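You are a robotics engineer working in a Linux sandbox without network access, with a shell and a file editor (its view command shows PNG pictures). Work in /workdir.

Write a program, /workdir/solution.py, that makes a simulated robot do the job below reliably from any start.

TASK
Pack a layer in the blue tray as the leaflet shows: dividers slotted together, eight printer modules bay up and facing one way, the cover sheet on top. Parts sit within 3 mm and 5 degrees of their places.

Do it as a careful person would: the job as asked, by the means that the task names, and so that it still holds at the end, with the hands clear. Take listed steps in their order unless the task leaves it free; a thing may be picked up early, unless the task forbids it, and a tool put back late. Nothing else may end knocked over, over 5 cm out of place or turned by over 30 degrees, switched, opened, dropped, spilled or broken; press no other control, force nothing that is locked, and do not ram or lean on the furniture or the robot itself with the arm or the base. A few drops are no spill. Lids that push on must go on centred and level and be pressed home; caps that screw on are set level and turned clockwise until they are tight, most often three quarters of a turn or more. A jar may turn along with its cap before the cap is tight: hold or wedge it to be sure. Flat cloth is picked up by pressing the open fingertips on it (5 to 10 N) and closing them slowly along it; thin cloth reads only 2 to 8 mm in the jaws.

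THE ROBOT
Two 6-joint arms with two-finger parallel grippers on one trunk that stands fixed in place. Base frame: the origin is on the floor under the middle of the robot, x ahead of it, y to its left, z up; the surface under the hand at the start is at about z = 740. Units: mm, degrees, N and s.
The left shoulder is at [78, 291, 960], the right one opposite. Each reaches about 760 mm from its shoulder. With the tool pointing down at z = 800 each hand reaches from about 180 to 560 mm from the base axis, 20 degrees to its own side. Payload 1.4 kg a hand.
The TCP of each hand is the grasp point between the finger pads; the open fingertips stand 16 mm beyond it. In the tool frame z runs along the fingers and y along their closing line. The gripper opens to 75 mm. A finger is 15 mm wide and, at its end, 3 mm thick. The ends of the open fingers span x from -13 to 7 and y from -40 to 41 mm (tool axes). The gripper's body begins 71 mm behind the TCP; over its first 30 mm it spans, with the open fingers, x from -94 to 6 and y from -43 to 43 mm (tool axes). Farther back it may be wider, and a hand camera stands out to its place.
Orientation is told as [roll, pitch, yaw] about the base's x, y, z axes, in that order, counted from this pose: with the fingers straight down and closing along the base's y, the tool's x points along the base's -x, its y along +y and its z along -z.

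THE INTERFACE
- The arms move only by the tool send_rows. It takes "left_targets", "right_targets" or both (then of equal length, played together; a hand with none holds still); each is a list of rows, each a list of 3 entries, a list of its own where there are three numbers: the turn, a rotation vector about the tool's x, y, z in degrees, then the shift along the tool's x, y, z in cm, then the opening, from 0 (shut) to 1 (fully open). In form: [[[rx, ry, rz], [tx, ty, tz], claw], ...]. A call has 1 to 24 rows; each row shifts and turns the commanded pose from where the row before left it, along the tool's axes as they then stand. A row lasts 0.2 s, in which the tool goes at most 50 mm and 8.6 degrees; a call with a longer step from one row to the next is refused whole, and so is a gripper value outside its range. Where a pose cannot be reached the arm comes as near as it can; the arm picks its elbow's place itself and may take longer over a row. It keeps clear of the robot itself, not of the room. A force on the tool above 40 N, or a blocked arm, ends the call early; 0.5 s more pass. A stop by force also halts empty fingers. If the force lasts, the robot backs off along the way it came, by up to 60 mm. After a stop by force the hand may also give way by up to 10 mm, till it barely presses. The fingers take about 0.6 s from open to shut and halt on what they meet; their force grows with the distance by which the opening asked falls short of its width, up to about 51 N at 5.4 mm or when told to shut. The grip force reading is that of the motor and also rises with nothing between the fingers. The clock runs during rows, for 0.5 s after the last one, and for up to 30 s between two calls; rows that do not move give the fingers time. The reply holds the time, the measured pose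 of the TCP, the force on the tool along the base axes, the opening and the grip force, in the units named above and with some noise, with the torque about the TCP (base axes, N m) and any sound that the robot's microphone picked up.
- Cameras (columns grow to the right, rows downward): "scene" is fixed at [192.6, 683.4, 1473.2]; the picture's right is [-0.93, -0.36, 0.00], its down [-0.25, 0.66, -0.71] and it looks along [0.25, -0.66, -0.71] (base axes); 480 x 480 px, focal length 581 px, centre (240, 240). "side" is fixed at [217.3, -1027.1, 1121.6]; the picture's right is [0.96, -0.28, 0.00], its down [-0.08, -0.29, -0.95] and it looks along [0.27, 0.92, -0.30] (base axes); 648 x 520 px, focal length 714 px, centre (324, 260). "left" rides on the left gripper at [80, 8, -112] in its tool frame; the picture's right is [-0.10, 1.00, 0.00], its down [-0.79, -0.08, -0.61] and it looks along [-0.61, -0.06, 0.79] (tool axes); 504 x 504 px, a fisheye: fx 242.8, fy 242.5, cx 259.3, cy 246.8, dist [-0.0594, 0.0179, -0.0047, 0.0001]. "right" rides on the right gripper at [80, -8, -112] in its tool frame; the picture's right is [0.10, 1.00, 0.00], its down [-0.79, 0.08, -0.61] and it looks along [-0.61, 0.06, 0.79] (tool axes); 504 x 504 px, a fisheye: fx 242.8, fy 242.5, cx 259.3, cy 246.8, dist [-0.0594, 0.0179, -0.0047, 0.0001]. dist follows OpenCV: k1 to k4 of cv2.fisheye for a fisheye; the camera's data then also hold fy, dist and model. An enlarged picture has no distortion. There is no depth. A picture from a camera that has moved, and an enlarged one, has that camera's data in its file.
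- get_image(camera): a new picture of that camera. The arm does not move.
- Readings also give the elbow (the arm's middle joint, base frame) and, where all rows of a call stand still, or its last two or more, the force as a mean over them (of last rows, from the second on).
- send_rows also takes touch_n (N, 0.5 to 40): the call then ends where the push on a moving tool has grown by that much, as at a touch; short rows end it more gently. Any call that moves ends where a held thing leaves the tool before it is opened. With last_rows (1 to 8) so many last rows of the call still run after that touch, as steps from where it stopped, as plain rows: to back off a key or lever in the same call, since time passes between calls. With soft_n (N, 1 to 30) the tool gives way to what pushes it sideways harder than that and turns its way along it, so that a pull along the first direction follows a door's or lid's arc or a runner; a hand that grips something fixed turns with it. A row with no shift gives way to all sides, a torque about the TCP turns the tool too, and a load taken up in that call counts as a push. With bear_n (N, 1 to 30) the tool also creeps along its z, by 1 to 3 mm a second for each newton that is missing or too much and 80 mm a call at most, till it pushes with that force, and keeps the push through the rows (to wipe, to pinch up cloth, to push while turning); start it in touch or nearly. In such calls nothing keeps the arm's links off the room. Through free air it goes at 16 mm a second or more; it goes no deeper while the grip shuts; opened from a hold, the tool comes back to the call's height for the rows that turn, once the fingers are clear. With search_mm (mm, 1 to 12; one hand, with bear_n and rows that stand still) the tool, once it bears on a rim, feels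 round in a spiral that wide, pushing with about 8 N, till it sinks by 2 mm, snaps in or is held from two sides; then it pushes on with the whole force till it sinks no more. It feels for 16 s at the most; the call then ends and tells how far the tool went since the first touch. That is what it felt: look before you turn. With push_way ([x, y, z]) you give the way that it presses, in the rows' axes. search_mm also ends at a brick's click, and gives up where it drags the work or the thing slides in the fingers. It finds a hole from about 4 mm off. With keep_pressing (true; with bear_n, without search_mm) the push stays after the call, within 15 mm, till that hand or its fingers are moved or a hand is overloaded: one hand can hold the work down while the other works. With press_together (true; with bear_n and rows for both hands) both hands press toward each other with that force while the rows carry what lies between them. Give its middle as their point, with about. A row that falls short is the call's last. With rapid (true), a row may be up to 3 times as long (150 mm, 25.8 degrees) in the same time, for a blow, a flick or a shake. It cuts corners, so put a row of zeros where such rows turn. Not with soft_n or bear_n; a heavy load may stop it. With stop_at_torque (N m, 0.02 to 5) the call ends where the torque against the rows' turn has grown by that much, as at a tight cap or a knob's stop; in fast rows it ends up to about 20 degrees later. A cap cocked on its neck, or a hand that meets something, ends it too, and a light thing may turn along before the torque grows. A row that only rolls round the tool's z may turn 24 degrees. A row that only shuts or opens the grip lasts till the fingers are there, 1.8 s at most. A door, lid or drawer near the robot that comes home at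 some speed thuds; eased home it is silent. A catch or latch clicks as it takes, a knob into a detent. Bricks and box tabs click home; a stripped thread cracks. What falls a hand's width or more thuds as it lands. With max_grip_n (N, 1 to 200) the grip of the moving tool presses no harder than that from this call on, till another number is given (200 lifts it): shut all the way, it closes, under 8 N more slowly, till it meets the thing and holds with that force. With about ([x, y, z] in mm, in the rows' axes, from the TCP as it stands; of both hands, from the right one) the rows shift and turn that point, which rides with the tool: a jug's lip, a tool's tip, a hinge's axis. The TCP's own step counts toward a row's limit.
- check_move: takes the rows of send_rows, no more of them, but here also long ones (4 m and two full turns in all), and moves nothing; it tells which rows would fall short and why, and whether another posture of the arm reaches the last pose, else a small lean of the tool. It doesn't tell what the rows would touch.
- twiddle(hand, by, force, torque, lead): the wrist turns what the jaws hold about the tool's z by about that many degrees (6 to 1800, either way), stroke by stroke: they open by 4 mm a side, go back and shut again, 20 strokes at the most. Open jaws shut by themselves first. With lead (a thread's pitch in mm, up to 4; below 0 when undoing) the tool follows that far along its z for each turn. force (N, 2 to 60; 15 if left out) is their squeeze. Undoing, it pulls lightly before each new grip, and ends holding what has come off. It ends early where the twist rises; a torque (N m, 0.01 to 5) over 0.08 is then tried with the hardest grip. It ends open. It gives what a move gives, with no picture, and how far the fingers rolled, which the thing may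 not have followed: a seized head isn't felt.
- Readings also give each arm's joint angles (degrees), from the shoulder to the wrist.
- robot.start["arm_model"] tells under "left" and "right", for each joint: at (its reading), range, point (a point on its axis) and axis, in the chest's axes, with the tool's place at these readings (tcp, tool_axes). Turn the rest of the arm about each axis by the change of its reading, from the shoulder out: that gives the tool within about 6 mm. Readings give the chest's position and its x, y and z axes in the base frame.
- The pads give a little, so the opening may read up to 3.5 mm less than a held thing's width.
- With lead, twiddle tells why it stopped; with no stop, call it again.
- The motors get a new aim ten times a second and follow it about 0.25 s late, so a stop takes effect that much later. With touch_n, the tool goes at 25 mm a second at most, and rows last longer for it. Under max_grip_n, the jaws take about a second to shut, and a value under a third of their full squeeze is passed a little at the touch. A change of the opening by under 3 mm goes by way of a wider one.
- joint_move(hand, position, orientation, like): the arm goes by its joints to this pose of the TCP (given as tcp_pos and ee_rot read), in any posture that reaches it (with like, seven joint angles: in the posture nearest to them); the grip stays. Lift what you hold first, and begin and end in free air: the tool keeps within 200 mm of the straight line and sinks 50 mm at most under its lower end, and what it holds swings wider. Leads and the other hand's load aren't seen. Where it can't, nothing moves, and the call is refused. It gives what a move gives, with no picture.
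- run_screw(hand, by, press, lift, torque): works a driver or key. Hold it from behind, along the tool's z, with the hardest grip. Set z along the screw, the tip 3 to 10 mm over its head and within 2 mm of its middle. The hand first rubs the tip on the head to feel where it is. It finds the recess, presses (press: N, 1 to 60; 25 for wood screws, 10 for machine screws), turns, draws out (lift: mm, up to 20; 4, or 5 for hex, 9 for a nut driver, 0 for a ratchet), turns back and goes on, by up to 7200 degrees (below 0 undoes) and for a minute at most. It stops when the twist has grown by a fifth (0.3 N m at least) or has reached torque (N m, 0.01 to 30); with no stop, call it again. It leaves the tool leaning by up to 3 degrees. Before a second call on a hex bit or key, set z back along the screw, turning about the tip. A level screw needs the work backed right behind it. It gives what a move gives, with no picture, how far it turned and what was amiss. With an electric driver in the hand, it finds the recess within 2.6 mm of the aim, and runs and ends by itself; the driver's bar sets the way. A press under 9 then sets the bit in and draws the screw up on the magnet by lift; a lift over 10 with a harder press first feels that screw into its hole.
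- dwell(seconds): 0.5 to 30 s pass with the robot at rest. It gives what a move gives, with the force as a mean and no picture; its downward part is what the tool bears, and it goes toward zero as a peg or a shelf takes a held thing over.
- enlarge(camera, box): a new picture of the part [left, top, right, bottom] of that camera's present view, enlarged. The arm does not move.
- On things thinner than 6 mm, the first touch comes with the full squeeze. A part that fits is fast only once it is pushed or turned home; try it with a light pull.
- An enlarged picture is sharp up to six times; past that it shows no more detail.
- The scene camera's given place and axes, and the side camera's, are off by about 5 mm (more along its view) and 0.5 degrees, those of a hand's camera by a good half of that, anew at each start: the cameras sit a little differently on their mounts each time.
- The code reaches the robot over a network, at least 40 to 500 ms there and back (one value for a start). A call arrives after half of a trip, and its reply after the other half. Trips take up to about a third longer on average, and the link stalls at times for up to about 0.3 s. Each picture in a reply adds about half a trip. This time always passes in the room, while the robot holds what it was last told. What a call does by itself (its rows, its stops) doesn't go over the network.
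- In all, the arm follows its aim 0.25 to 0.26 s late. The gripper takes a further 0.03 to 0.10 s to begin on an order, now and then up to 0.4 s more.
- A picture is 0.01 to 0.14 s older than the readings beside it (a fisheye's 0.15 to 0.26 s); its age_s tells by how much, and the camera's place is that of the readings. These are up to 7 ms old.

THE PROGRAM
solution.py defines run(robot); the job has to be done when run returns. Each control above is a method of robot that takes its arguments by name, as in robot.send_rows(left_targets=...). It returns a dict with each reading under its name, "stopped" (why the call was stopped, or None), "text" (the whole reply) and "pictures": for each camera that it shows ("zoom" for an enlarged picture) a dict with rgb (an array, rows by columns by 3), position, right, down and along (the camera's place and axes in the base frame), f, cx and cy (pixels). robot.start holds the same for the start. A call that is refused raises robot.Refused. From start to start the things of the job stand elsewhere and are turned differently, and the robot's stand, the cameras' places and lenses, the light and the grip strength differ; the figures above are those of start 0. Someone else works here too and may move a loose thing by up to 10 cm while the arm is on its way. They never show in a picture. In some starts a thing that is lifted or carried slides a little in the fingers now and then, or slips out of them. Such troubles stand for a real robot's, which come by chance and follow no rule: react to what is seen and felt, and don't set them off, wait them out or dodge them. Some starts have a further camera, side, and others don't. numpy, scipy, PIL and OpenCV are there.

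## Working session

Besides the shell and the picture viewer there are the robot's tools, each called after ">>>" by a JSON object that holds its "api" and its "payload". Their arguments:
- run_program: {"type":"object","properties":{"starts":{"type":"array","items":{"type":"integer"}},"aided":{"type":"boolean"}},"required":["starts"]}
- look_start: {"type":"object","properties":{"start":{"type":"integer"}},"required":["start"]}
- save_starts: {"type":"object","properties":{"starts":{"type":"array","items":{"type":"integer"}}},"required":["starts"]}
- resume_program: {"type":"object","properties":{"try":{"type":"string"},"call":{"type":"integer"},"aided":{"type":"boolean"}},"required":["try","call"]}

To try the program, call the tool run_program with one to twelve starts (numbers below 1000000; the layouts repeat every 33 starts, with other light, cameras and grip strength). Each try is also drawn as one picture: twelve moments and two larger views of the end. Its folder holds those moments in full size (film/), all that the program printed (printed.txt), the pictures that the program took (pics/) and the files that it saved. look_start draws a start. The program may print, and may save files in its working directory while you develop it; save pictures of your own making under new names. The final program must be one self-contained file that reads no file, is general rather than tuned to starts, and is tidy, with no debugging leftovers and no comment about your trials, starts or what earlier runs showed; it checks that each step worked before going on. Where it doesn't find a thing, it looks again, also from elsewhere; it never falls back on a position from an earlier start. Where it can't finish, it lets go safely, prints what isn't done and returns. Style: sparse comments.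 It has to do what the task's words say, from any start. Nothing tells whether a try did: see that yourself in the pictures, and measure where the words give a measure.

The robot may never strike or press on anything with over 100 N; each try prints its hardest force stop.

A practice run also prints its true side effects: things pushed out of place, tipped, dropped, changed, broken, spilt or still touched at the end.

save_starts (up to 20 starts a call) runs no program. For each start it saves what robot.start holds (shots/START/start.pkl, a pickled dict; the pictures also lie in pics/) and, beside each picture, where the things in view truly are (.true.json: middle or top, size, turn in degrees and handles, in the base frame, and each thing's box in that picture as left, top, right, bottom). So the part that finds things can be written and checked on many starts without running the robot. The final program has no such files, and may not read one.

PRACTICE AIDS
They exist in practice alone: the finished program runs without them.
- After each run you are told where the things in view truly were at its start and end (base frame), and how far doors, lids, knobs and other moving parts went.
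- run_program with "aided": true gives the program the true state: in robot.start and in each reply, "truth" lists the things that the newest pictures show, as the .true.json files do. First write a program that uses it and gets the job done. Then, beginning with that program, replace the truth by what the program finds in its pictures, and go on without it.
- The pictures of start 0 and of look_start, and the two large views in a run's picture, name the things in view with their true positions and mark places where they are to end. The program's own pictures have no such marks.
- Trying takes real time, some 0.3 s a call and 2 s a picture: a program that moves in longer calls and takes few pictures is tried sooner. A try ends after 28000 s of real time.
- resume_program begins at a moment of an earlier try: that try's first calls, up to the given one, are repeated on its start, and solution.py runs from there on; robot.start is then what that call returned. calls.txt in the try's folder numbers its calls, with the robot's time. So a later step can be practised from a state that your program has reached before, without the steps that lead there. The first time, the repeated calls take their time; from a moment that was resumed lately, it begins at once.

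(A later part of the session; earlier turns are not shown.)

```bash
cd /workdir; cat dev/modules.py
```

```text
from strips import *  # dev

CELLS = [frame([x, y - 0.4, 20]) for y in (35, -35) for x in (123, 41, -41, -123)]
# A module rests upright or tipped on its head; one that has fallen may lean on something.
RESTS, LEANS, BAR = (np.eye(3), rx(-24)), (rx(22), ry(18), ry(-18)), np.array([0, 23, 14.8])
LOOKOUTS = ((430, 190), (660, 150), (330, -60), (280, 250), (620, 350), (620, -10), (430, 380), (240, 60))
FINGERTIPS = box((-7, 5.3), (-3, 3), (16,))
PATIENT = (12, 8, 5, 5, 3, 3, 1.8, 1.2)

Wall = collections.namedtuple("Wall", "angle distance thickness depth near cost")
Grip = collections.namedtuple("Grip", "held taken thickness cost")
Move = collections.namedtuple("Move", "cost arm module grip")
# A module's side plates, head and lip: the way each faces, how low it is pinched for a cell, how far off its middle at most.
WALLS = (Wall(0, 33.3, 3.5, 7, 5, 0), Wall(180, 33.3, 3.5, 7, 5, 0), Wall(90, 18.8, 15, 6.5, 15, 3), Wall(270, 27.8, 1.6, 5, 15, 8))


def wall_grip(wall, heading, tilt, height, along, lean=0, skew=0):
    """A pinch of a wall, as held and as taken: taken at a lean or askew, the module swings into line."""
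    along = -8.5 * math.cos(math.radians(wall.angle)) + heading * along
    rise = 5.5 * abs(math.sin(math.radians(tilt)))
    tip = frame(R=rz(wall.angle)) @ frame([wall.distance, along, height + rise])
    low = max(height - lean / 14, (wall.thickness / 2 + 13) * math.sin(math.radians(lean)) - 12.5)
    slant = frame([0, 0, low - height + rise * (math.cos(math.radians(lean)) - 1)], rz(skew) @ ry(lean))
    tool = pinch([0, 0, 0], 90 * heading, tilt)
    cost = wall.cost + 0.1 * abs(tilt - 10) + 0.5 * max(tilt - 38, 0) + lean * (0.4 + wall.thickness / 25) + 0.3 * abs(skew)
    return Grip(tip @ tool, tip @ slant @ tool, wall.thickness, cost)


PINCHES = list(itertools.product(WALLS, (1, -1), (-15, 0, 10, 20, 30, 38, 44, 49)))
CELL_GRIPS = [wall_grip(wall, heading, tilt, wall.depth, 0.2 * tilt - 4.3) for wall, heading, tilt in PINCHES]
RELAY_GRIPS = [wall_grip(wall, heading, tilt, 1.5, 0.2 * tilt - 4.3) for wall, heading, tilt in PINCHES]
FAR_GRIPS = [wall_grip(wall, heading, tilt, 1.5, -wall.near, lean, skew) for wall, heading, tilt in PINCHES if tilt > 0
             for lean in (0, 15, 24, 31, 38, 44, 50) for skew in (0, 15, -15, 30, -30)]


def underside(T):
    return apply(T, np.vstack(MODULE.parts))[:, 2].min()


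def restings(T, eye, tilts, floor=TABLE + 1):
    """The poses on a floor, at these tilts, in which a module's white bar shows where it does at T."""
    sight = apply(T, BAR) - eye
    for tilt in tilts:
        pose = frame(R=rz(yaw_of(T)) @ tilt)
        bar = apply(lifted(pose, floor - underside(pose)), BAR)
        yield frame(eye + sight * (bar[2] - eye[2]) / sight[2] - apply(pose, BAR)) @ pose


def hand_points(opening):
    """Points on the fingers, the hand's body and its camera."""
    rings = ((16, -7, 3), (3, -18, 5), (-10, -30, 8), (-32, -50, 17), (-60, -94, 27))
    points = [box((back, (back + 5) / 2, 5), np.outer((-1, 1), (opening / 2, opening / 2 + thick)).ravel(), (z,))
              for z, back, thick in rings]
    body = [box((-96, -44, 8), (-50, 0, 50), (-66, -100)), box((-82, -6), (-38, 38), (-170, -240)),
            box((40, 72, 100), (-22, 22), (-134, -106))]
    return np.vstack(points + body)


class Modules(Dividers):
    """Brings the modules to their cells, by way of a free spot on the table where one grip cannot do it."""

    def __init__(self, robot):
        super().__init__(robot)
        self.packed, self.measured, self.corrections = {}, set(), [0] * len(CELLS)
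        self.pinched, self.snags = None, []

    @property
    def modules(self):
        return [b for b in self.things if b.shape is MODULE]

    @property
    def loose(self):
        return [b for b in self.modules if b not in self.packed.values()]

    def map_floor(self, arm, view):
        floor = self.floor
        maps, _ = overhead(view, arm.riders, floor.middle, floor.reach, TABLE, floor.cell)
        floor.bare |= maps["mat"] + maps["tan"] > 0.6
        floor.seen |= maps["seen"] > 0
        for body in self.modules + [self.tray]:
            rows, columns = floor.index(apply(body.world, body.shape.bounds + 10 * np.sign(body.shape.bounds)))
            cv2.fillConvexPoly(floor.bare, cv2.convexHull(np.c_[columns, rows].astype(np.int32)), 1)
        tall = cv2.morphologyEx(floor.seen & (1 - floor.bare), cv2.MORPH_OPEN, np.ones((8, 8), np.uint8))
        for corner in (self.tray.pose[:2, 3] + [0, 220], np.array([STAND.bounds[-1, 0] + 40, 1000])):
            row, column = floor.index(corner)
            tall[:row + 1, :column] = 0
        floor.headroom = np.minimum(cv2.distanceTransform(1 - tall, cv2.DIST_L2, 3), 20) * floor.cell

    def fit_module(self, views, module, guesses, free, tag=""):
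        """The score of a module's best fit; a weak one is tried to either side too, as grey brackets mimic the bar's ends."""
        module.shaded = False
        if not self.choose(views, module, guesses, free, PATIENT, 0.4, 0.8, tag):
            return 0.0
        if module.score < 0.8:
            self.choose(views, module, [module.pose @ frame([x, 0, 0]) for x in (4, -4)], free, FINE, module.score, 0.8, tag)
        return module.score

    def sight_loose(self, arm, module, known=False):
        """Fits a module that rests on the table; a known one needs less proof where it was, and more elsewhere."""
        view, eye, start = arm.picture(module.corners, 0.12), arm.camera.world[:3, 3], module.pose

        def guesses():
            yield start
            yield from restings(start, eye, RESTS)
            yield from restings(self.search(arm, view, MODULE, TABLE + 30, start[:2, 3], 30)[0][1], eye, RESTS + LEANS)
            if not known:
                yield from restings(start @ frame(BAR, rz(180)) @ frame(-BAR), eye, RESTS)
        score = self.fit_module([view], module, guesses(), {module: (8, 8, 4, 6, 5, 8)}, "module")
        shift = untwist(inv(start) @ module.pose)
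        stayed = np.linalg.norm(shift[:3]) < 22 and np.linalg.norm(shift[3:]) < 12
        if score < (0.51 if not known else 0.45 if stayed else 0.72):
            module.pose = start
            return False
        gap = underside(module.pose) - (TABLE + 1)
        note("   lift", -gap)  # dev
        lift = frame([0, 0, -gap if gap < 10 else 0])
        module.pose = lift @ module.pose
        if known:
            arm.correct(lift @ arm.drift)
        return True

    def sight_seated(self, arm, views, module, shifts):
        """Fits a module that stands in the tray by its white parts, from guesses shifted sideways."""
        guesses = [level(module.pose, 20) @ frame([x, 0, 0]) for x in shifts]
        free = {module: (3, 3, 0.3, 0.5, 0.5, 4), self.tray: flat(3, 1), arm.hand: HAND_SIGMA}
        module.shaded = True
        return self.choose(views, module, guesses, free, NEAR[1:], 0.66, 0.92, "packed")

    def sight_in_tray(self, arm, module):
        """Fits a module in the tray: as seated, or else as lying askew in a cell or on the dividers."""
        views, start, eye = arm.closeup(module), module.pose, apply(inv(self.tray.pose), arm.camera.world[:3, 3])
        if self.sight_seated(arm, views, module, (0, 4, -4)):
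            return True
        guesses = [start, *restings(start, eye, RESTS[1:] + LEANS, 5), *restings(start, eye, RESTS, 24)]
        if self.fit_module(views, module, guesses, {module: (6, 6, 6, 9, 9, 9), self.tray: flat(3, 1), arm.hand: HAND_SIGMA}, "askew") > 0.55:
            return True
        module.pose = start
        return False

    def sight_held(self, arm, least=0.7, others=()):
        """Finds how the module sits between the pads, where it can slide and swing; tells whether it shows there."""
        module = arm.held
        view, start, across = arm.picture(module.corners, 0.12), module.pose, np.abs(module.pose[1, :3])
        slides = [TIPS @ twist([x, 0, z, 0, swing, 0]) @ inv(TIPS) @ start
                  for x, z, swing in ((0, 4, 0), (0, 0, 16), (0, 0, -16), (4, 0, 0), (-4, 0, 0), (9, 0, 0), (-9, 0, 0))]
        module.shaded, between_pads = False, np.r_[4 - 3.5 * across, 3 + 4 * across]
        self.study([view], {module: between_pads}, NEAR, "held")
        if module.score < 0.4:
            module.pose = start
        for guesses, sigma, radii in ((slides, between_pads, NEAR), ([start, *others], (5, 5, 5, 9, 9, 9), PATIENT)):
            if module.score < 0.68:
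                self.choose([view], module, guesses, {module: sigma}, radii, max(module.score + 0.12, least), 0.8, "slid")
        note("   held", apply(inv(module.pose), TIPS[:3, 3]), untwist(inv(start) @ module.pose), module.shares)  # dev
        self.pinched = module.pose
        return module.score > 0.5 and MODULE.distance(apply(inv(module.pose), [[0, 0, 13]]))[0] < 5

    def survey(self, places=(), least=1):
        """Looks for the loose modules afresh, from one place after another till all are accounted for."""
        lost = [b for b in self.loose if b not in (self.left.held, self.right.held)]
        self.things = [b for b in self.things if b not in lost]
        for count, (x, y) in enumerate([*places, *LOOKOUTS], 1):
            arm = self.left if y > -20 else self.right
            self.vantage(arm, np.array([x, y, TABLE]), 360, 58)
            view = arm.picture()
            for merit, T in self.search(arm, view, MODULE, TABLE + 30, (x, y), 290, 12):
                sight = apply(inv(arm.camera.world), T[:3, 3])
                if merit > 0.72 and np.abs(sight[:2]).max() < 1.15 * sight[2] and T[1, 3] > self.tray.pose[1, 3] - 330:
                    self.consider(arm, Body(MODULE, T))
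            self.map_floor(arm, view)
            if len(self.modules) >= len(CELLS) and count >= least:
                return

    def consider(self, arm, module):
        """Takes a close look at what may be a module, and adds it to the known things if it is a new one."""
        def new():
            return all(np.linalg.norm(b.world[:3, 3] - module.world[:3, 3]) > 42 for b in self.modules)

        def within(x, y):
            return np.all(np.abs(apply(inv(self.tray.pose), module.pose[:3, 3])[:2]) < (x, y))
        if not new():
            return
        if within(195, 100) and self.relocate(arm, self.tray, TABLE + 22) and within(170, 75):
            module.put_on(self.tray)
        if (self.sight_in_tray if module.on else self.sight_loose)(arm, module) and new():
            self.things.append(module)
        note("candidate", module.world[:2, 3], module in self.things, module.score, math.degrees(math.acos(module.pose[2, 2])), versus(module, "printer"))  # dev

    def obstacles(self, *ignored):
        bodies = [b for b in self.things if b not in ignored and b.on not in (self.left.hand, self.right.hand)]
        frames = np.array([inv(b.world @ frame(b.shape.bounds.mean(0))) for b in bodies] + [np.eye(4)])
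        return frames, np.array([np.ptp(b.shape.bounds, axis=0) / 2 for b in bodies] + [(2000, 2000, TABLE)])

    def around(self, module, in_tray):
        """What the hand has to keep clear of when it takes or leaves a module."""
        return self.obstacles(module, *[b for b in self.things if in_tray and b.shape in (TRAY, LONG, SHORT)])

    def strain(self, arm, T, opening, obstacles):
        """The cost of a tool pose, for nearness to the arm's limits and to other things."""
        q = ik(arm.side, T)
        if margin(q) < 0:
            return np.inf
        points, (frames, halves) = apply(T, hand_points(opening)), obstacles
        local = points @ frames[:, :3, :3].transpose(0, 2, 1) + frames[:, None, :3, 3]
        clearance = (np.abs(local) - halves[:, None]).max(2).min()
        room = comfort(arm, T, arm.above(T)) if clearance > 2.5 else -1
        if room < 3.5:
            return np.inf
        cramped = self.floor.cramps(points, 125)
        snagged = sum(np.linalg.norm(untwist(snag @ T)) < 20 for snag in self.snags)
        limits = 0.8 * max(15 - room, 0) + 2 * max(8 - room, 0) + 0.6 * max(50 - q[2], 0)
        return limits + 2 * max(9 - clearance, 0) + 25 * (cramped + snagged)

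    def endings(self, index, module=None):
        """The ways in which an arm can hold a module in a cell."""
        obstacles, cell = self.around(module, True), self.tray.pose @ CELLS[index]
        options = [(arm, grip) for arm in self.arms for grip in CELL_GRIPS]
        moves = [Move(grip.cost + self.strain(arm, cell @ grip.held, grip.thickness + 5, obstacles), arm, None, grip)
                 for arm, grip in options]
        return sorted((m for m in moves if m.cost < np.inf), key=lambda m: m.cost)

    def takings(self, module, pose, moves):
        """Those of the moves that can begin with the module at a pose, with that cost added."""
        obstacles, gap = self.around(module, module.on is self.tray), 8 if module.on is self.tray else 20
        moves = [m._replace(module=module, cost=m.cost + self.strain(m.arm, pose @ m.grip.taken, m.grip.thickness + gap, obstacles))
                 for m in moves]
        return sorted((m for m in moves if m.cost < np.inf), key=lambda m: m.cost)

    def free_spots(self, module):
        """Bare places between the arms, the handiest first."""
        bare = cv2.distanceTransform(self.floor.bare, cv2.DIST_L2, 3) * self.floor.cell
        points = box(np.arange(250, 560, 15), np.arange(-200, 330, 15), (TABLE + 16.5,))
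        frames, halves = self.obstacles(module)
        local = points @ frames[:-1, :3, :3].transpose(0, 2, 1) + frames[:-1, None, :3, 3]
        room = np.linalg.norm(np.maximum(np.abs(local) - halves[:-1, None], 0)[..., :2], axis=2).min(0)
        cost = np.linalg.norm(points[:, :2] - [350, -20], axis=1) + 4 * np.maximum(75 - room, 0)
        spots = []
        for i in np.argsort(cost):
            if room[i] > 54 and bare[self.floor.index(points[i])] > 36 and all(np.linalg.norm(points[i] - s) > 50 for s in spots):
                spots.append(points[i])
        return spots[:8]

    def plan_relay(self, beginnings, endings):
        """The best of these moves of one module to a free spot from which one of the endings can take it."""
        module, best = beginnings[0].module, (np.inf, None, None)
        obstacles, probe = self.around(module, False), module.on
        module.on = None
        for rank, spot in enumerate(self.free_spots(module)):
            for yaw in range(0, 360, 20):
                place = frame(spot, rz(yaw))
                onward = min([m.cost for m in self.takings(module, place, endings)] + [90 + abs(wrap(yaw + 70)) / 10]) + 1.5 * rank
                for move in beginnings:
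                    if onward + move.cost < best[0]:
                        cost = onward + move.cost + self.strain(move.arm, place @ move.grip.held, move.grip.thickness + 12, obstacles)
                        best = min(best, (cost, move, place), key=lambda option: option[0])
        module.on = probe
        return best

    def beginnings(self, modules, grips):
        """For each module that these grips can take, its best moves."""
        options = [Move(grip.cost, arm, None, grip) for arm in self.arms for grip in grips]
        return sorted(filter(None, (self.takings(b, b.world, options)[:24] for b in modules)), key=lambda moves: moves[0].cost)

    def plan_move(self, index):
        """The next move toward filling a cell, and the place where it leaves the module."""
        cell, misplaced = Body(None, CELLS[index], self.tray), self.packed.get(index)
        endings = self.endings(index, misplaced)
        if not endings:
            raise Trouble("a cell is out of reach")
        for arm in self.arms:
            if arm.held:
                move = Move(0, arm, arm.held, Grip(inv(arm.held.pose), None, arm.width, 0))
                if self.strain(arm, cell.world @ move.grip.held, arm.width + 5, self.around(arm.held, True)) < np.inf:
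                    return move, cell
                _, move, place = self.plan_relay([move], endings[:10])
                if move:
                    return move, Body(None, place)
                arm.put_back()
        modules = [misplaced] if misplaced else [b for b in self.loose if b.on] or self.loose
        direct = sorted((m for b in modules for m in self.takings(b, b.world, endings)[:1]), key=lambda m: m.cost)
        best = (direct[0].cost - 8, direct[0], cell) if direct else (np.inf, None, None)
        if best[0] < endings[0].cost + 6:
            return best[1:]
        for grips in (RELAY_GRIPS, FAR_GRIPS):
            for moves in self.beginnings(modules, grips):
                cost, move, place = self.plan_relay(moves, endings[:10])
                if move:
                    best = min(best, (cost, move, Body(None, place)), key=lambda option: option[0])
                    break
            if best[1] and best[1].cost < 35:
                break
        if best[1] is None:
            raise Trouble("no module can be brought to its cell")
        return best[1:]

    def forget(self, module):
        self.packed = {i: b for i, b in self.packed.items() if b is not module}

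    def find_tray(self, arm):
        """Brings the tray's place up to date; tells whether it was about where it had been."""
        before = self.tray.pose
        if self.relocate(arm, self.tray, TABLE + 22):
            return np.linalg.norm(untwist(inv(before) @ self.tray.pose)) < 15
        self.look_for(arm, self.tray, TABLE + 22, "tray")
        return False

    def hover(self, arm, module, grip, opening):
        """Brings the open fingers over a module, and finds its place from there."""
        for attempt in range(4):
            before = module.world
            arm.travel(arm.above(before @ grip.taken))
            if module.on:
                if not self.find_tray(arm):
                    continue
            elif not self.sight_loose(arm, module, known=True):
                self.survey([before[:2, 3]])
                break
            note("   at module", untwist(inv(before) @ module.world), module.shares, versus(module, "printer"))  # dev
            if self.strain(arm, module.world @ grip.taken, opening, self.around(module, module.on is not None)) == np.inf:
                raise Trouble("a module needs another grip")
            if np.linalg.norm(untwist(inv(before) @ module.world)) < 14:
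                return
        raise Trouble("a module was not where it had been")

    def pick_module(self, arm, module, grip):
        opening, aslant = grip.thickness + (8 if module.on else 20), not np.allclose(grip.held, grip.taken)
        arm.jaws(opening)
        self.snags.append(inv(module.world @ grip.taken))
        self.hover(arm, module, grip, opening)
        T = module.world @ grip.taken
        self.snags[-1] = inv(T)
        self.measured.discard(module)
        arm.line(lifted(T, 15))
        arm.trim(lifted(T, 15), gauge(TIPS, (2.5, 1.2 if module.on else 3, 3, 2, 2, 2)), 3)
        arm.line(T, step=6, free=False)
        arm.trim(T, gauge(TIPS, (2.5, 3, 1.2, 2, 2, 2)), 3, free=False)
        miss = untwist(inv(T) @ arm.pose) * [1, 0, 1, 0, 1, 0]
        if apply(arm.pose, TIPS[:3, 3])[2] > apply(T, TIPS[:3, 3])[2] + (8 if aslant else 5):
            raise Trouble("the fingers do not get down to a module")
        arm.jaws(0)
        note("   gripped", arm.width, untwist(inv(T) @ arm.pose))  # dev
        if not (0.9 < arm.width < opening - 3 if aslant else 0.55 * grip.thickness < arm.width < 1.15 * grip.thickness + 4):
            raise Trouble("a module was missed")
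        self.forget(module)
        stood, rise = inv(arm.pose) @ module.world, 32 if module.on else 15
        arm.grasp(module, inv(grip.held @ twist(miss)))
        arm.line(lifted(arm.pose, rise), step=6, free=False)
        if not self.sight_held(arm, 0.55, [between(module.pose, stood, s) for s in (0.33, 0.66, 1) if aslant]):
            arm.put_back()
            raise Trouble("a module does not sit in the fingers as it should")
        self.snags.pop()

    def watch_module(self, arm, cell):
        """The held module's twist from its cell, as new pictures show it."""
        module = arm.held
        views = arm.closeup(module)
        module.pose, module.shaded = self.pinched, module.world[2, 3] < TABLE + 36
        self.study(views, {module: (1, 1, 1, 2, 2, 2), self.tray: flat(3, 1), arm.hand: HAND_SIGMA}, NEAR[1:], "watch")
        note("   watch", untwist(inv(cell.world) @ module.world), "in hand", untwist(inv(self.pinched) @ module.pose), module.shares, self.tray.shares)  # dev
        if self.tray.shares[:2].mean() < 0.55:
            raise Trouble("the tray was lost from sight")
        return untwist(inv(cell.world) @ module.world)

    def put_module(self, arm, place):
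        module = arm.held

        def goal(height):
            return place.world @ frame([0, 0, height]) @ inv(module.pose)
        for attempt in range(3):
            arm.travel(arm.above(goal(0)))
            if not place.on or self.find_tray(arm):
                break
        self.sight_held(arm)
        if place.on:
            self.lower_into_cell(arm, place, goal)
        else:
            arm.line(goal(12))
            arm.line(goal(-1), step=5, free=False)
        arm.release(arm.width + (6 if place.on else 12), place.on)
        arm.line(lifted(arm.pose, 14), step=5, free=False)
        arm.line(arm.above(arm.pose, 25), free=False)

    def lower_into_cell(self, arm, cell, goal):
        """Lowers the module till it all but stands; the fingertips stay above the dividers, which they would push off."""
        module = arm.held

        def tips(T):
            return apply(inv(self.tray.pose) @ T, FINGERTIPS)[:, 2].min() - (SEAT + 11)
        for attempt in range(3):
            arm.line(goal(28), step=8, free=not attempt)
            if attempt:
                self.sight_held(arm)
                self.watch_module(arm, cell)
            arm.trim(goal(28), gauge(module.pose, (1.2, 1.2, 3, 1.2, 1.2, 1.2)), 3)
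            height = max(2.4 - tips(goal(0)), 1.5)
            arm.line(goal(height + 1), step=6, free=False)
            for trial in range(5):
                miss = self.watch_module(arm, cell)
                if miss[2] > height + 8:
                    break
                note("   tips", tips(arm.pose), height)  # dev
                centred = np.linalg.norm(miss[:2]) < 1.2 + 0.2 * trial and np.abs(miss[3:]).max() < 2.5 + 0.3 * trial
                if centred and tips(arm.pose) > 1 and miss[2] < height + 2.2 or trial == 4 and miss[2] < height + 4:
                    return
                arm.trim(goal(height), gauge(module.pose, (0.7, 0.7, 1.0, 1.3, 1.3, 1.3)), 3, free=False)
        raise Trouble("a module does not go into its cell")

    def inspect(self, module):
        """Measures a module in the tray from above; one that does not show well keeps its place, unless that is bare."""
        self.measured.add(module)
        arm = self.overlook(module.corners[1::2])
        self.find_tray(arm)
        if not self.sight_in_tray(arm, module):
            maps, _ = overhead(arm.lens, arm.riders, module.world[:2, 3], 12, TABLE + 26, 3.0)
            note("   unseen", (maps["blue"] + maps["tan"]).mean())  # dev
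            if module in self.loose or (maps["blue"] + maps["tan"]).mean() > 0.5:
                self.forget(module)
                self.survey([module.world[:2, 3]])
        for index in self.packed: self.packed[index] is module and note("   packed", index, untwist(inv(CELLS[index]) @ module.pose), "moved [0 0]", module.shares, in_tray("printer"))  # dev

    def glance(self, arm, index, allowed):
        """Looks at a packed module from where the arm stands; it counts as measured if it clearly sits well."""
        module = self.packed[index]
        self.measured.discard(module)
        before, seated = module.pose, self.sight_seated(arm, arm.closeup(module), module, (0,))
        note("   packed", index, untwist(inv(CELLS[index]) @ module.pose), "moved", untwist(inv(before) @ module.pose)[:2], module.shares, in_tray("printer"), seated, module.seen)  # dev
        if seated and module.score > 0.75 and module.seen > 110 and self.sits_well(index, allowed):
            self.measured.add(module)
        else:
            module.pose = before

    def sits_well(self, index, allowed=3.0):
        miss = untwist(inv(CELLS[index]) @ self.packed[index].pose)
        return np.linalg.norm(miss[:2]) < allowed and abs(miss[2]) < 2.8 and np.linalg.norm(miss[3:]) < 4.2

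    def fill_cell(self, index, allowed=2.2):
        """Moves modules till the cell holds one that sits well; each correction is judged a little more leniently."""
        for attempt in range(8):
            for module in self.modules:
                if module.on is self.tray and module not in self.measured and module in self.things:
                    self.inspect(module)
            if index in self.packed:
                if self.sits_well(index, min(allowed + 0.25 * self.corrections[index], 2.9)) or self.corrections[index] > 4:
                    return
                self.corrections[index] += 1
            elif not self.loose:
                self.survey()
            move, place = self.plan_move(index)
            arm = move.arm
            note("MOVE", index, arm.side, "cell" if place.on else "relay", move.cost, move.module.world[:3, 3], yaw_of(move.module.world), "grip", move.grip.thickness, move.grip.cost, place.world[:3, 3])  # dev
            if arm.held is None:
                self.pick_module(arm, move.module, move.grip)
            self.put_module(arm, place)
            if place.on:
                self.packed[index] = move.module
                self.glance(arm, index, 1.9)
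        raise Trouble("a module does not come to sit in its place")
```

```bash
cd /workdir; cat dev/arm.py
```

```text
from shapes import *  # dev

MOUNTS = {"right": frame([80.1, -7.85, -111.0], turn([-30.58, -27.72, 81.08])),
          "left": frame([80.07, 7.82, -110.46], turn([-28.46, -31.36, 91.75]))}
OPENING = 75.0
CLEAR, ARMS_APART = TABLE + 55, 165.0
HULL = np.vstack([box((-7, 6), (-41, 41), (16,)), box((-50, 6), (-52, 52), (-32,)), box((-96, 8), (-50, 50), (-66, -170)),
                  box((72, 100), (-22, 22), (-134, -106))])
# Per joint, in degrees: its dead band, its least sure step, and the scatter of a step.
FRICTION = np.array([0.36, 0.92, 0.47, 0.66, 0.64, 0.5])
LEAST_STEP = np.array([0.05, 0.1, 0.3, 0.3, 0.05, 0.05])
SCATTER = np.array([0.06, 0.14, 0.18, 0.18, 0.07, 0.07])
# Arm model: joint offsets, sag per N m, backlash, and a twist of the tool.
MODEL_MEAN = np.r_[np.zeros(6), 0, 0.05, 0.05, 0.35, 0, 0, 0.12, 0, 0, 0.04, 0.12, 0.05, np.zeros(6)]
MODEL_SIGMA = np.r_[1, 1.5, 1.5, 1.5, 1.5, 1.5, 1e-3, 0.04, 0.04, 0.3, 0.4, 1e-3, 0.04, 1e-3, 1e-3, 0.04, 0.05, 0.03,
                    0.7, 0.7, 0.7, 0.3, 0.3, 0.3]


class Trouble(Exception):
    """A step did not work."""


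class Floor:
    """A map of where the table is bare, and of how far each spot is from large things that the job does not know."""
    middle, reach, cell = np.array([500.0, 50.0]), 550, 5.0

    def __init__(self):
        size = round(2 * self.reach / self.cell) + 1
        self.bare, self.seen = np.zeros((2, size, size), np.uint8)
        self.headroom = np.full((size, size), 99.0)

    def index(self, points):
        index = np.round((points[..., :2] - self.middle + self.reach) / self.cell).astype(int)
        return tuple(np.clip(index, 0, len(self.bare) - 1).T[::-1])

    def cramps(self, points, height):
        """Whether any of the points is over such a thing at less than this height."""
        return bool((self.headroom[self.index(points[points[:, 2] < TABLE + height])] < 8).any())


def overreach(step):
    """How far past its dead band a joint is aimed when it moves by a step: it creeps a little before that."""
    step = np.clip(step, 0.02, 50)
    return step + 0.15 * np.log(-np.expm1(-step / 0.15))


def gauge(spot, tolerance, slant=(0, 0)):
    """Turns a twist of the tool into errors at a spot, in tolerances; a shift along the slant counts as height."""
    shear = np.eye(6)
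    shear[:2, 2] = np.negative(slant)
    return shear @ adjoint(inv(spot)) / np.array(tolerance, float)[:, None]


def gravity_torque(side, q):
    shoulder, elbow, joint4, wrist, T = chain(side, q)
    masses = np.array([1.47, 0.98, 0.47, 0.4, 0.65])
    centres = np.array([(shoulder + elbow) / 2, (elbow + joint4) / 2, wrist, wrist, apply(T, [-38, 0, -90])])
    axes = jacobian(side, q)[3:].T
    torque = np.zeros(6)
    for j, point in enumerate((shoulder, elbow, joint4, wrist)):
        lever = masses[j:] @ (centres[j:] - point)
        torque[j + 1] = 9.81e-3 * (lever[0] * axes[j + 1, 1] - lever[1] * axes[j + 1, 0])
    return torque


class Arm:
    """One arm, driven in joint space with its friction and its calibration allowed for."""

    def __init__(self, robot, side, floor):
        self.robot, self.side, self.floor = robot, side, floor
        self.model, self.drift = MODEL_MEAN.copy(), np.eye(4)
        self.play, self.bias, self.friction = np.zeros(6), np.zeros(6), FRICTION.copy()
        self.q = read_joints(side, robot.start)
        self.aim, self.claw, self.synced = self.q.copy(), 1.0, False
        self.hand = Body(PALM, np.eye(4))
        self.camera = Body(None, MOUNTS[side], self.hand)
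        self.fingers = [Body(FINGERS[s], np.eye(4), self.hand) for s in (-1, 1)]
        self.lens = View(robot.start["pictures"][side], self.camera)
        self.held = self.taken_at = self.taken_from = self.partner = None
        self.take(robot.start)

    @property
    def pose(self):
        return self.hand.pose

    @property
    def riders(self):
        return [self.hand] + self.fingers + ([self.held] if self.held else [])

    def take(self, reply):
        q = read_joints(self.side, reply)
        self.play = np.clip(self.play + (q - self.q) / 0.13, -1, 1)
        self.q, self.width, self.swaying = q, float(reply[self.side + "_width"]), True
        self.reply = reply  # dev
        for s, finger in zip((-1, 1), self.fingers):
            finger.pose = frame([0, s * self.width / 2, 0])
        self.correct(self.drift)

    def correct(self, drift):
        """Sets the local correction between the arm's model and where the camera finds the hand."""
        self.drift = drift
        self.hand.pose = drift @ self.tool(self.q, self.play)

    def settle(self):
        """Keeps the hand where a fit has put it."""
        self.drift = self.pose @ inv(self.tool(self.q, self.play))

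    def slack(self, q, play):
        """The true joint angles less the read ones are this matrix times the model."""
        torque = gravity_torque(self.side, q)
        flank = np.clip(play - torque / 0.08, -1, 1)
        return np.hstack([np.eye(6), np.diag(torque), -np.diag(flank), np.zeros((6, 6))])

    def tool(self, q, play):
        return fk(self.side, q + self.slack(q, play) @ self.model) @ twist(self.model[18:])

    def joints(self, T, room=0.0):
        """The joint readings at which the tool is at T; None where it is out of reach."""
        true = ik(self.side, inv(self.drift) @ T @ inv(twist(self.model[18:])))
        if true is None:
            return None
        play = np.clip(self.play + (true - self.q - self.slack(self.q, self.play) @ self.model) / 0.3, -1, 1)
        q = true - self.slack(true, play) @ self.model
        return q if margin(q) > room and stand_gap(self.side, fk(self.side, q)) > 3 + room else None

    def gap(self, path, partner_joints):
        other = skeleton(self.partner.side, partner_joints)
        return min(apart(skeleton(self.side, q), other) for q in path)

    def hull(self, T):
        return apply(T, HULL if self.held is None else np.vstack([HULL, apply(self.held.pose, self.held.shape.bounds)]))

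    def lowest(self, T):
        return float(self.hull(T)[:, 2].min())

    def sees(self, T, points, rim):
        """Which points the camera shows with the tool at T, past the fingers and so many pixels inside the picture's rim."""
        uv = self.lens.project(apply(inv(T @ self.camera.pose), points))
        return self.lens.inside(uv, rim) & (uv[:, 1] < 240)

    def sync(self):
        """Makes the commanded pose known, by commanding the present one."""
        T = fk(self.side, self.q)
        angles = Rotation.from_matrix(T[:3, :3] @ DOWN).as_euler("xyz", degrees=True)
        self.aim = self.q.copy()
        self.take(self.robot.joint_move(hand=self.side, position=T[:3, 3].tolist(), orientation=angles.tolist()))
        self.synced = True

    def send(self, aims, give=9.0):
        """Plays joint aims as rows; raises Trouble if the arm is stopped, or a joint falls short by more than give."""
        rows, last = [], self.aim
        for q in aims:
            for parts in range(1, 40):
                frames = [fk(self.side, last + (q - last) * i / parts) for i in range(parts + 1)]
                steps = [untwist(inv(a) @ b) for a, b in zip(frames, frames[1:])]
                if all(np.linalg.norm(s[:3]) < 49 and np.linalg.norm(s[3:]) < 8.5 for s in steps):
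                    break
            rows += [[s[3:].tolist(), (s[:3] / 10).tolist(), self.claw] for s in steps]
            last = q
        self.aim = last.copy()
        for i in range(0, len(rows), 24):
            reply = self.robot.send_rows(**{self.side + "_targets": rows[i:i + 24]})
            self.take(reply)
            if reply["stopped"]:
                note("STOPPED", reply["text"])  # dev
                self.aim, self.synced = self.q.copy(), False
                raise Trouble(f"the {self.side} arm was stopped: {reply['stopped']}")
        astray = np.linalg.norm(untwist(inv(fk(self.side, self.aim)) @ fk(self.side, self.q)))
        if np.abs(self.q - self.aim).max() > give and astray > 3 * give:
            note("FAR", self.q - self.aim, reply["text"])  # dev
            self.synced = False
            raise Trouble(f"the {self.side} arm fell short")

    def follow(self, path, free=True):
        """Leads each joint along the path by its friction; at rest the aims sit amid the dead bands."""
        aims, start, last, way, run = [], self.q, self.q, np.zeros(6), np.zeros(6)
        for q in path:
            step, lead = q - last, self.friction.copy()
            lead[1] *= 0.25 + gravity_torque(self.side, q)[1] / 11
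            heading = np.where(np.abs(step) > 0.04, np.sign(step), way)
            run, way = np.where(heading == way, run, 0) + step * heading, heading
            if not aims and np.abs(step).max() < 3:
                aims.append(last + self.bias + 0.7 * lead * way)
            aims.append(q + self.bias + way * (lead + overreach(run) - np.clip(run, 0.02, 50)))
            last = q
        self.send(aims + [aims[-1], last + self.bias], 4.5 if free else 9.0)
        self.play = np.where(run > 0.3, way, self.play)
        self.correct(self.drift)
        trace(self.side, len(path), free, start, last, self.q, way, self.bias, self.friction)  # dev
        if free:
            run = np.minimum(run, 5)
            short = np.clip(overreach(run) - overreach(run + (self.q - last) * way), -0.6, 0.6) * np.abs(way)
            creep = (self.q - start) * (way == 0)
            creep = np.clip(creep - np.clip(creep, -0.06, 0.06), -0.3, 0.3)
            self.bias = np.clip(self.bias + 0.33 * short * way - 1.2 * creep, -0.9, 0.9)
            self.friction = np.clip(self.friction + 0.15 * short - 0.3 * np.abs(creep), 0.5 * FRICTION, 1.7 * FRICTION)

    def line(self, *goals, step=12.0, free=True):
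        """Moves the tool along straight lines."""
        path, last = [], self.pose
        for T in goals:
            d = untwist(inv(last) @ T)
            n = math.ceil(max(np.linalg.norm(d[:3]) / step, np.linalg.norm(d[3:]) / min(7, step / 2), 1e-6))
            path += [self.joints(between(last, T, (i + 1) / n)) for i in range(n)]
            last = T
        if any(q is None for q in path):
            raise Trouble(f"a place is out of the {self.side} arm's reach")
        self.follow(path, free)

    def response(self):
        """The tool's twist per degree of each joint."""
        return np.kron(np.eye(2), self.pose[:3, :3].T) @ jacobian(self.side, self.q)

    def step(self, step, free=True):
        play = np.where(step == 0, self.play, np.sign(step))
        self.follow([self.q + step + (self.slack(self.q, self.play) - self.slack(self.q, play)) @ self.model], free)

    def nudge(self, miss, scale, free=True):
        """A small move that makes up what is missing on a gauge, by those joints whose stick and slip matters least."""
        J, best = scale @ self.response(), (np.inf, None)
        for used in itertools.product((False, True), repeat=6):
            used = np.array(used)
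            A, step = J[:, used], np.zeros(6)
            step[used] = np.linalg.solve(A.T @ A + 0.05 * np.eye(used.sum()), A.T @ miss)
            step = np.where(used, np.sign(step) * np.maximum(np.abs(step), LEAST_STEP), 0)
            cost = ((miss - J @ step) ** 2).sum() + ((A * SCATTER[used]) ** 2).sum()
            if used.any() and cost < best[0]:
                best = cost, step
        before, q = self.pose, self.q  # dev
        self.step(best[1], free)
        note("      nudge", best[1], "did", self.q - q, "miss", miss, "->", miss - scale @ untwist(inv(before) @ self.pose))  # dev

    def trim(self, T, scale, tries=5, free=True):
        """Brings the tool to T, within the tolerances of a gauge."""
        for _ in range(tries):
            miss = untwist(inv(self.pose) @ T)
            if np.abs(scale @ miss).max() < 1:
                return
            if np.linalg.norm(miss) > 9:
                self.line(T, free=free)
            else:
                self.nudge(scale @ miss, scale, free)

    def above(self, T, least=40.0):
        """The pose from which the tool comes down to T: clear of all that stands on the table."""
        rise = max(least, CLEAR - self.lowest(T))
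        return frame([*(-0.4 * rise * T[:2, 2]), rise]) @ T

    def rise(self):
        rise = CLEAR - self.lowest(self.pose)
        while rise > 3:
            for outward in (0, -0.5, 0.5, -1.5):
                T = frame(rz(self.q[0]) @ [outward * rise, 0, rise]) @ self.pose
                if self.joints(T, 1) is not None:
                    return self.line(T, free=False)
            rise -= 5

    def arc(self, goal, arch):
        """Even steps in joint space to a goal, with the shoulder raised on the way; the tool's poses along them."""
        for count in itertools.count(math.ceil(max(np.abs(goal - self.q).max() / 7, 1e-6))):
            path = [self.q + (goal - self.q) * s - [0, arch * math.sin(math.pi * s), 0, 0, 0, 0] for s in np.linspace(0, 1, count + 1)]
            poses = [fk(self.side, q) for q in path]
            steps = [untwist(inv(a) @ b) for a, b in zip(poses, poses[1:])]
            if all(np.linalg.norm(s[:3]) < 40 and np.linalg.norm(s[3:]) < 7.5 for s in steps):
                return path[1:], [self.drift @ self.tool(q, self.play) for q in path[1:]]

    def route(self, goal):
        """A way to a goal, arched where it would sink or pass low over tall things."""
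        level = min(self.lowest(self.pose), self.lowest(self.drift @ self.tool(goal, self.play)), CLEAR + 20) - 3
        best = np.inf, None
        for arch in range(0, 32, 2):
            path, poses = self.arc(goal, arch)
            sunk = max(level - min(map(self.lowest, poses)), 0)
            cramped = np.mean([self.floor.cramps(self.hull(T), 140) for T in poses])
            cost = 100 * sunk + 50 * cramped + 0.5 * arch + 1000 * (arch > 0 and min(q[1] for q in path) < Q_LOW[1] + 2)
            best = min(best, (cost, path), key=lambda option: option[0])
            if best[0] <= 0.5 * arch + 1:
                break
        note("      route arch", (best[0], arch, cramped)) if arch else None  # dev
        return best[1]

    def travel(self, T, insist=True):
        """Rises clear of the table and goes to the tool pose T, round the stand, with the other arm out of the way."""
        self.rise()
        if not self.synced:
            self.sync()
        if np.linalg.norm(T[:3, 3] - self.pose[:3, 3]) > 120:
            self.correct(np.eye(4))
        goal = self.joints(T)
        if goal is None:
            raise Trouble(f"a place is out of the {self.side} arm's reach")
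        path = self.route(goal)
        if insist and self.gap(path, self.partner.q) < ARMS_APART:
            self.partner.park(False)
        if min(stand_gap(self.side, fk(self.side, q)) for q in path) < 2:
            note("detour")  # dev
            self.follow(self.route(np.r_[(self.q[0] + goal[0]) / 2, 25, 85, 70, 0, (self.q[5] + goal[5]) / 2]))
            path = self.route(goal)
        self.follow(path)

    def park(self, insist=True):
        sign = 1 if self.side == "left" else -1
        T = pointing([300, 450 * sign, 970], 25 * sign)
        if np.linalg.norm(self.pose[:3, 3] - T[:3, 3]) > 30:
            self.travel(T, insist)

    def jaws(self, width):
        self.claw = float(np.clip(width / OPENING, 0, 1))
        self.send([self.aim])

    def grasp(self, body, pose):
        """Notes that a body now rides in the fingers at a pose."""
        self.held, self.taken_at, self.taken_from = body, self.pose, body.on
        body.pose, body.on = pose, self.hand

    def release(self, width, onto=None):
        self.follow([self.q], free=False)
        self.held.put_on(onto)
        self.held = None
        self.jaws(width)

    def put_back(self):
        """Sets what is held down where it was taken."""
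        if np.linalg.norm(untwist(inv(self.pose) @ self.taken_at)) > 35:
            self.travel(self.above(self.taken_at))
        self.line(self.taken_at, step=6, free=False)
        self.release(self.width + 14, self.taken_from)
        self.line(lifted(self.pose, 20), step=6, free=False)

    def picture(self, points=None, pad=0.05):
        """The hand camera's whole view, or its enlarged part that holds the points (base frame)."""
        if self.swaying:
            time.sleep(0.45)
            self.swaying = False
        if points is None:
            self.lens = View(self.robot.get_image(camera=self.side)["pictures"][self.side], self.camera)
            return self.lens
        X = apply(inv(self.camera.world), points)
        slopes = np.clip(X[:, :2] / np.maximum(X[:, 2:], 1), -1.3, 1.3)
        middle, half = (slopes.min(0) + slopes.max(0)) / 2, max(np.ptp(slopes, axis=0).max() / 2 + pad, 0.18)
        uv = np.clip(self.lens.project(np.array([(middle[0] + s * half, middle[1], 1) for s in (-1, 0, 1)])), 6, 497)
        row = (uv[:, 1].min() + uv[:, 1].max()) / 2
        part = [round(v) for v in (uv[0, 0], row - 5, uv[2, 0], row + 5)]
        return View(self.robot.enlarge(camera=self.side, box=part)["pictures"]["zoom"], self.camera, self.lens.mat)

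    def closeup(self, body):
        return [self.picture(), self.picture(body.corners, 0.1)]


def calibrate(sightings, arms, tray):
    """Fits the arm models and the tray's place to sightings (arm, joints, play, tray in the tool frame, spread)."""
    slots = {arm.side: slice(6 + 24 * i, 30 + 24 * i) for i, arm in enumerate(arms)}
    weight = 1 / np.r_[100, 100, 1e-3, 1e-3, 1e-3, 30, np.tile(MODEL_SIGMA, len(arms))] ** 2
    for step in range(8):
        H = np.diag(weight)
        g = weight * np.concatenate([np.zeros(6)] + [MODEL_MEAN - arm.model for arm in arms])
        misses = []
        for arm, q, play, seen, spread in sightings:
            T, slack = arm.tool(q, play), arm.slack(q, play)
            to_tray = adjoint(inv(seen))
            J = np.zeros((6, len(weight)))
            J[:, :6] = np.eye(6)
            moves = np.kron(np.eye(2), T[:3, :3].T) @ jacobian(arm.side, q + slack @ arm.model) @ slack
            J[:, slots[arm.side]] = -to_tray @ (moves + np.eye(6, 24, 18))
            e = untwist(inv(tray.pose) @ T @ seen)
            W = np.linalg.inv(spread + to_tray @ np.diag([0.4] * 3 + [0.03] * 3) @ to_tray.T)
            misses.append(math.sqrt(e @ W @ e / 6))
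            W /= 1 + (misses[-1] / 2) ** 2 * (step > 1)
            H += J.T @ W @ J
            g += J.T @ W @ e
        delta = np.linalg.solve(H, g)
        tray.pose = tray.pose @ twist(delta[:6])
        for arm in arms:
            arm.model += delta[slots[arm.side]]
    return np.array(misses)
```

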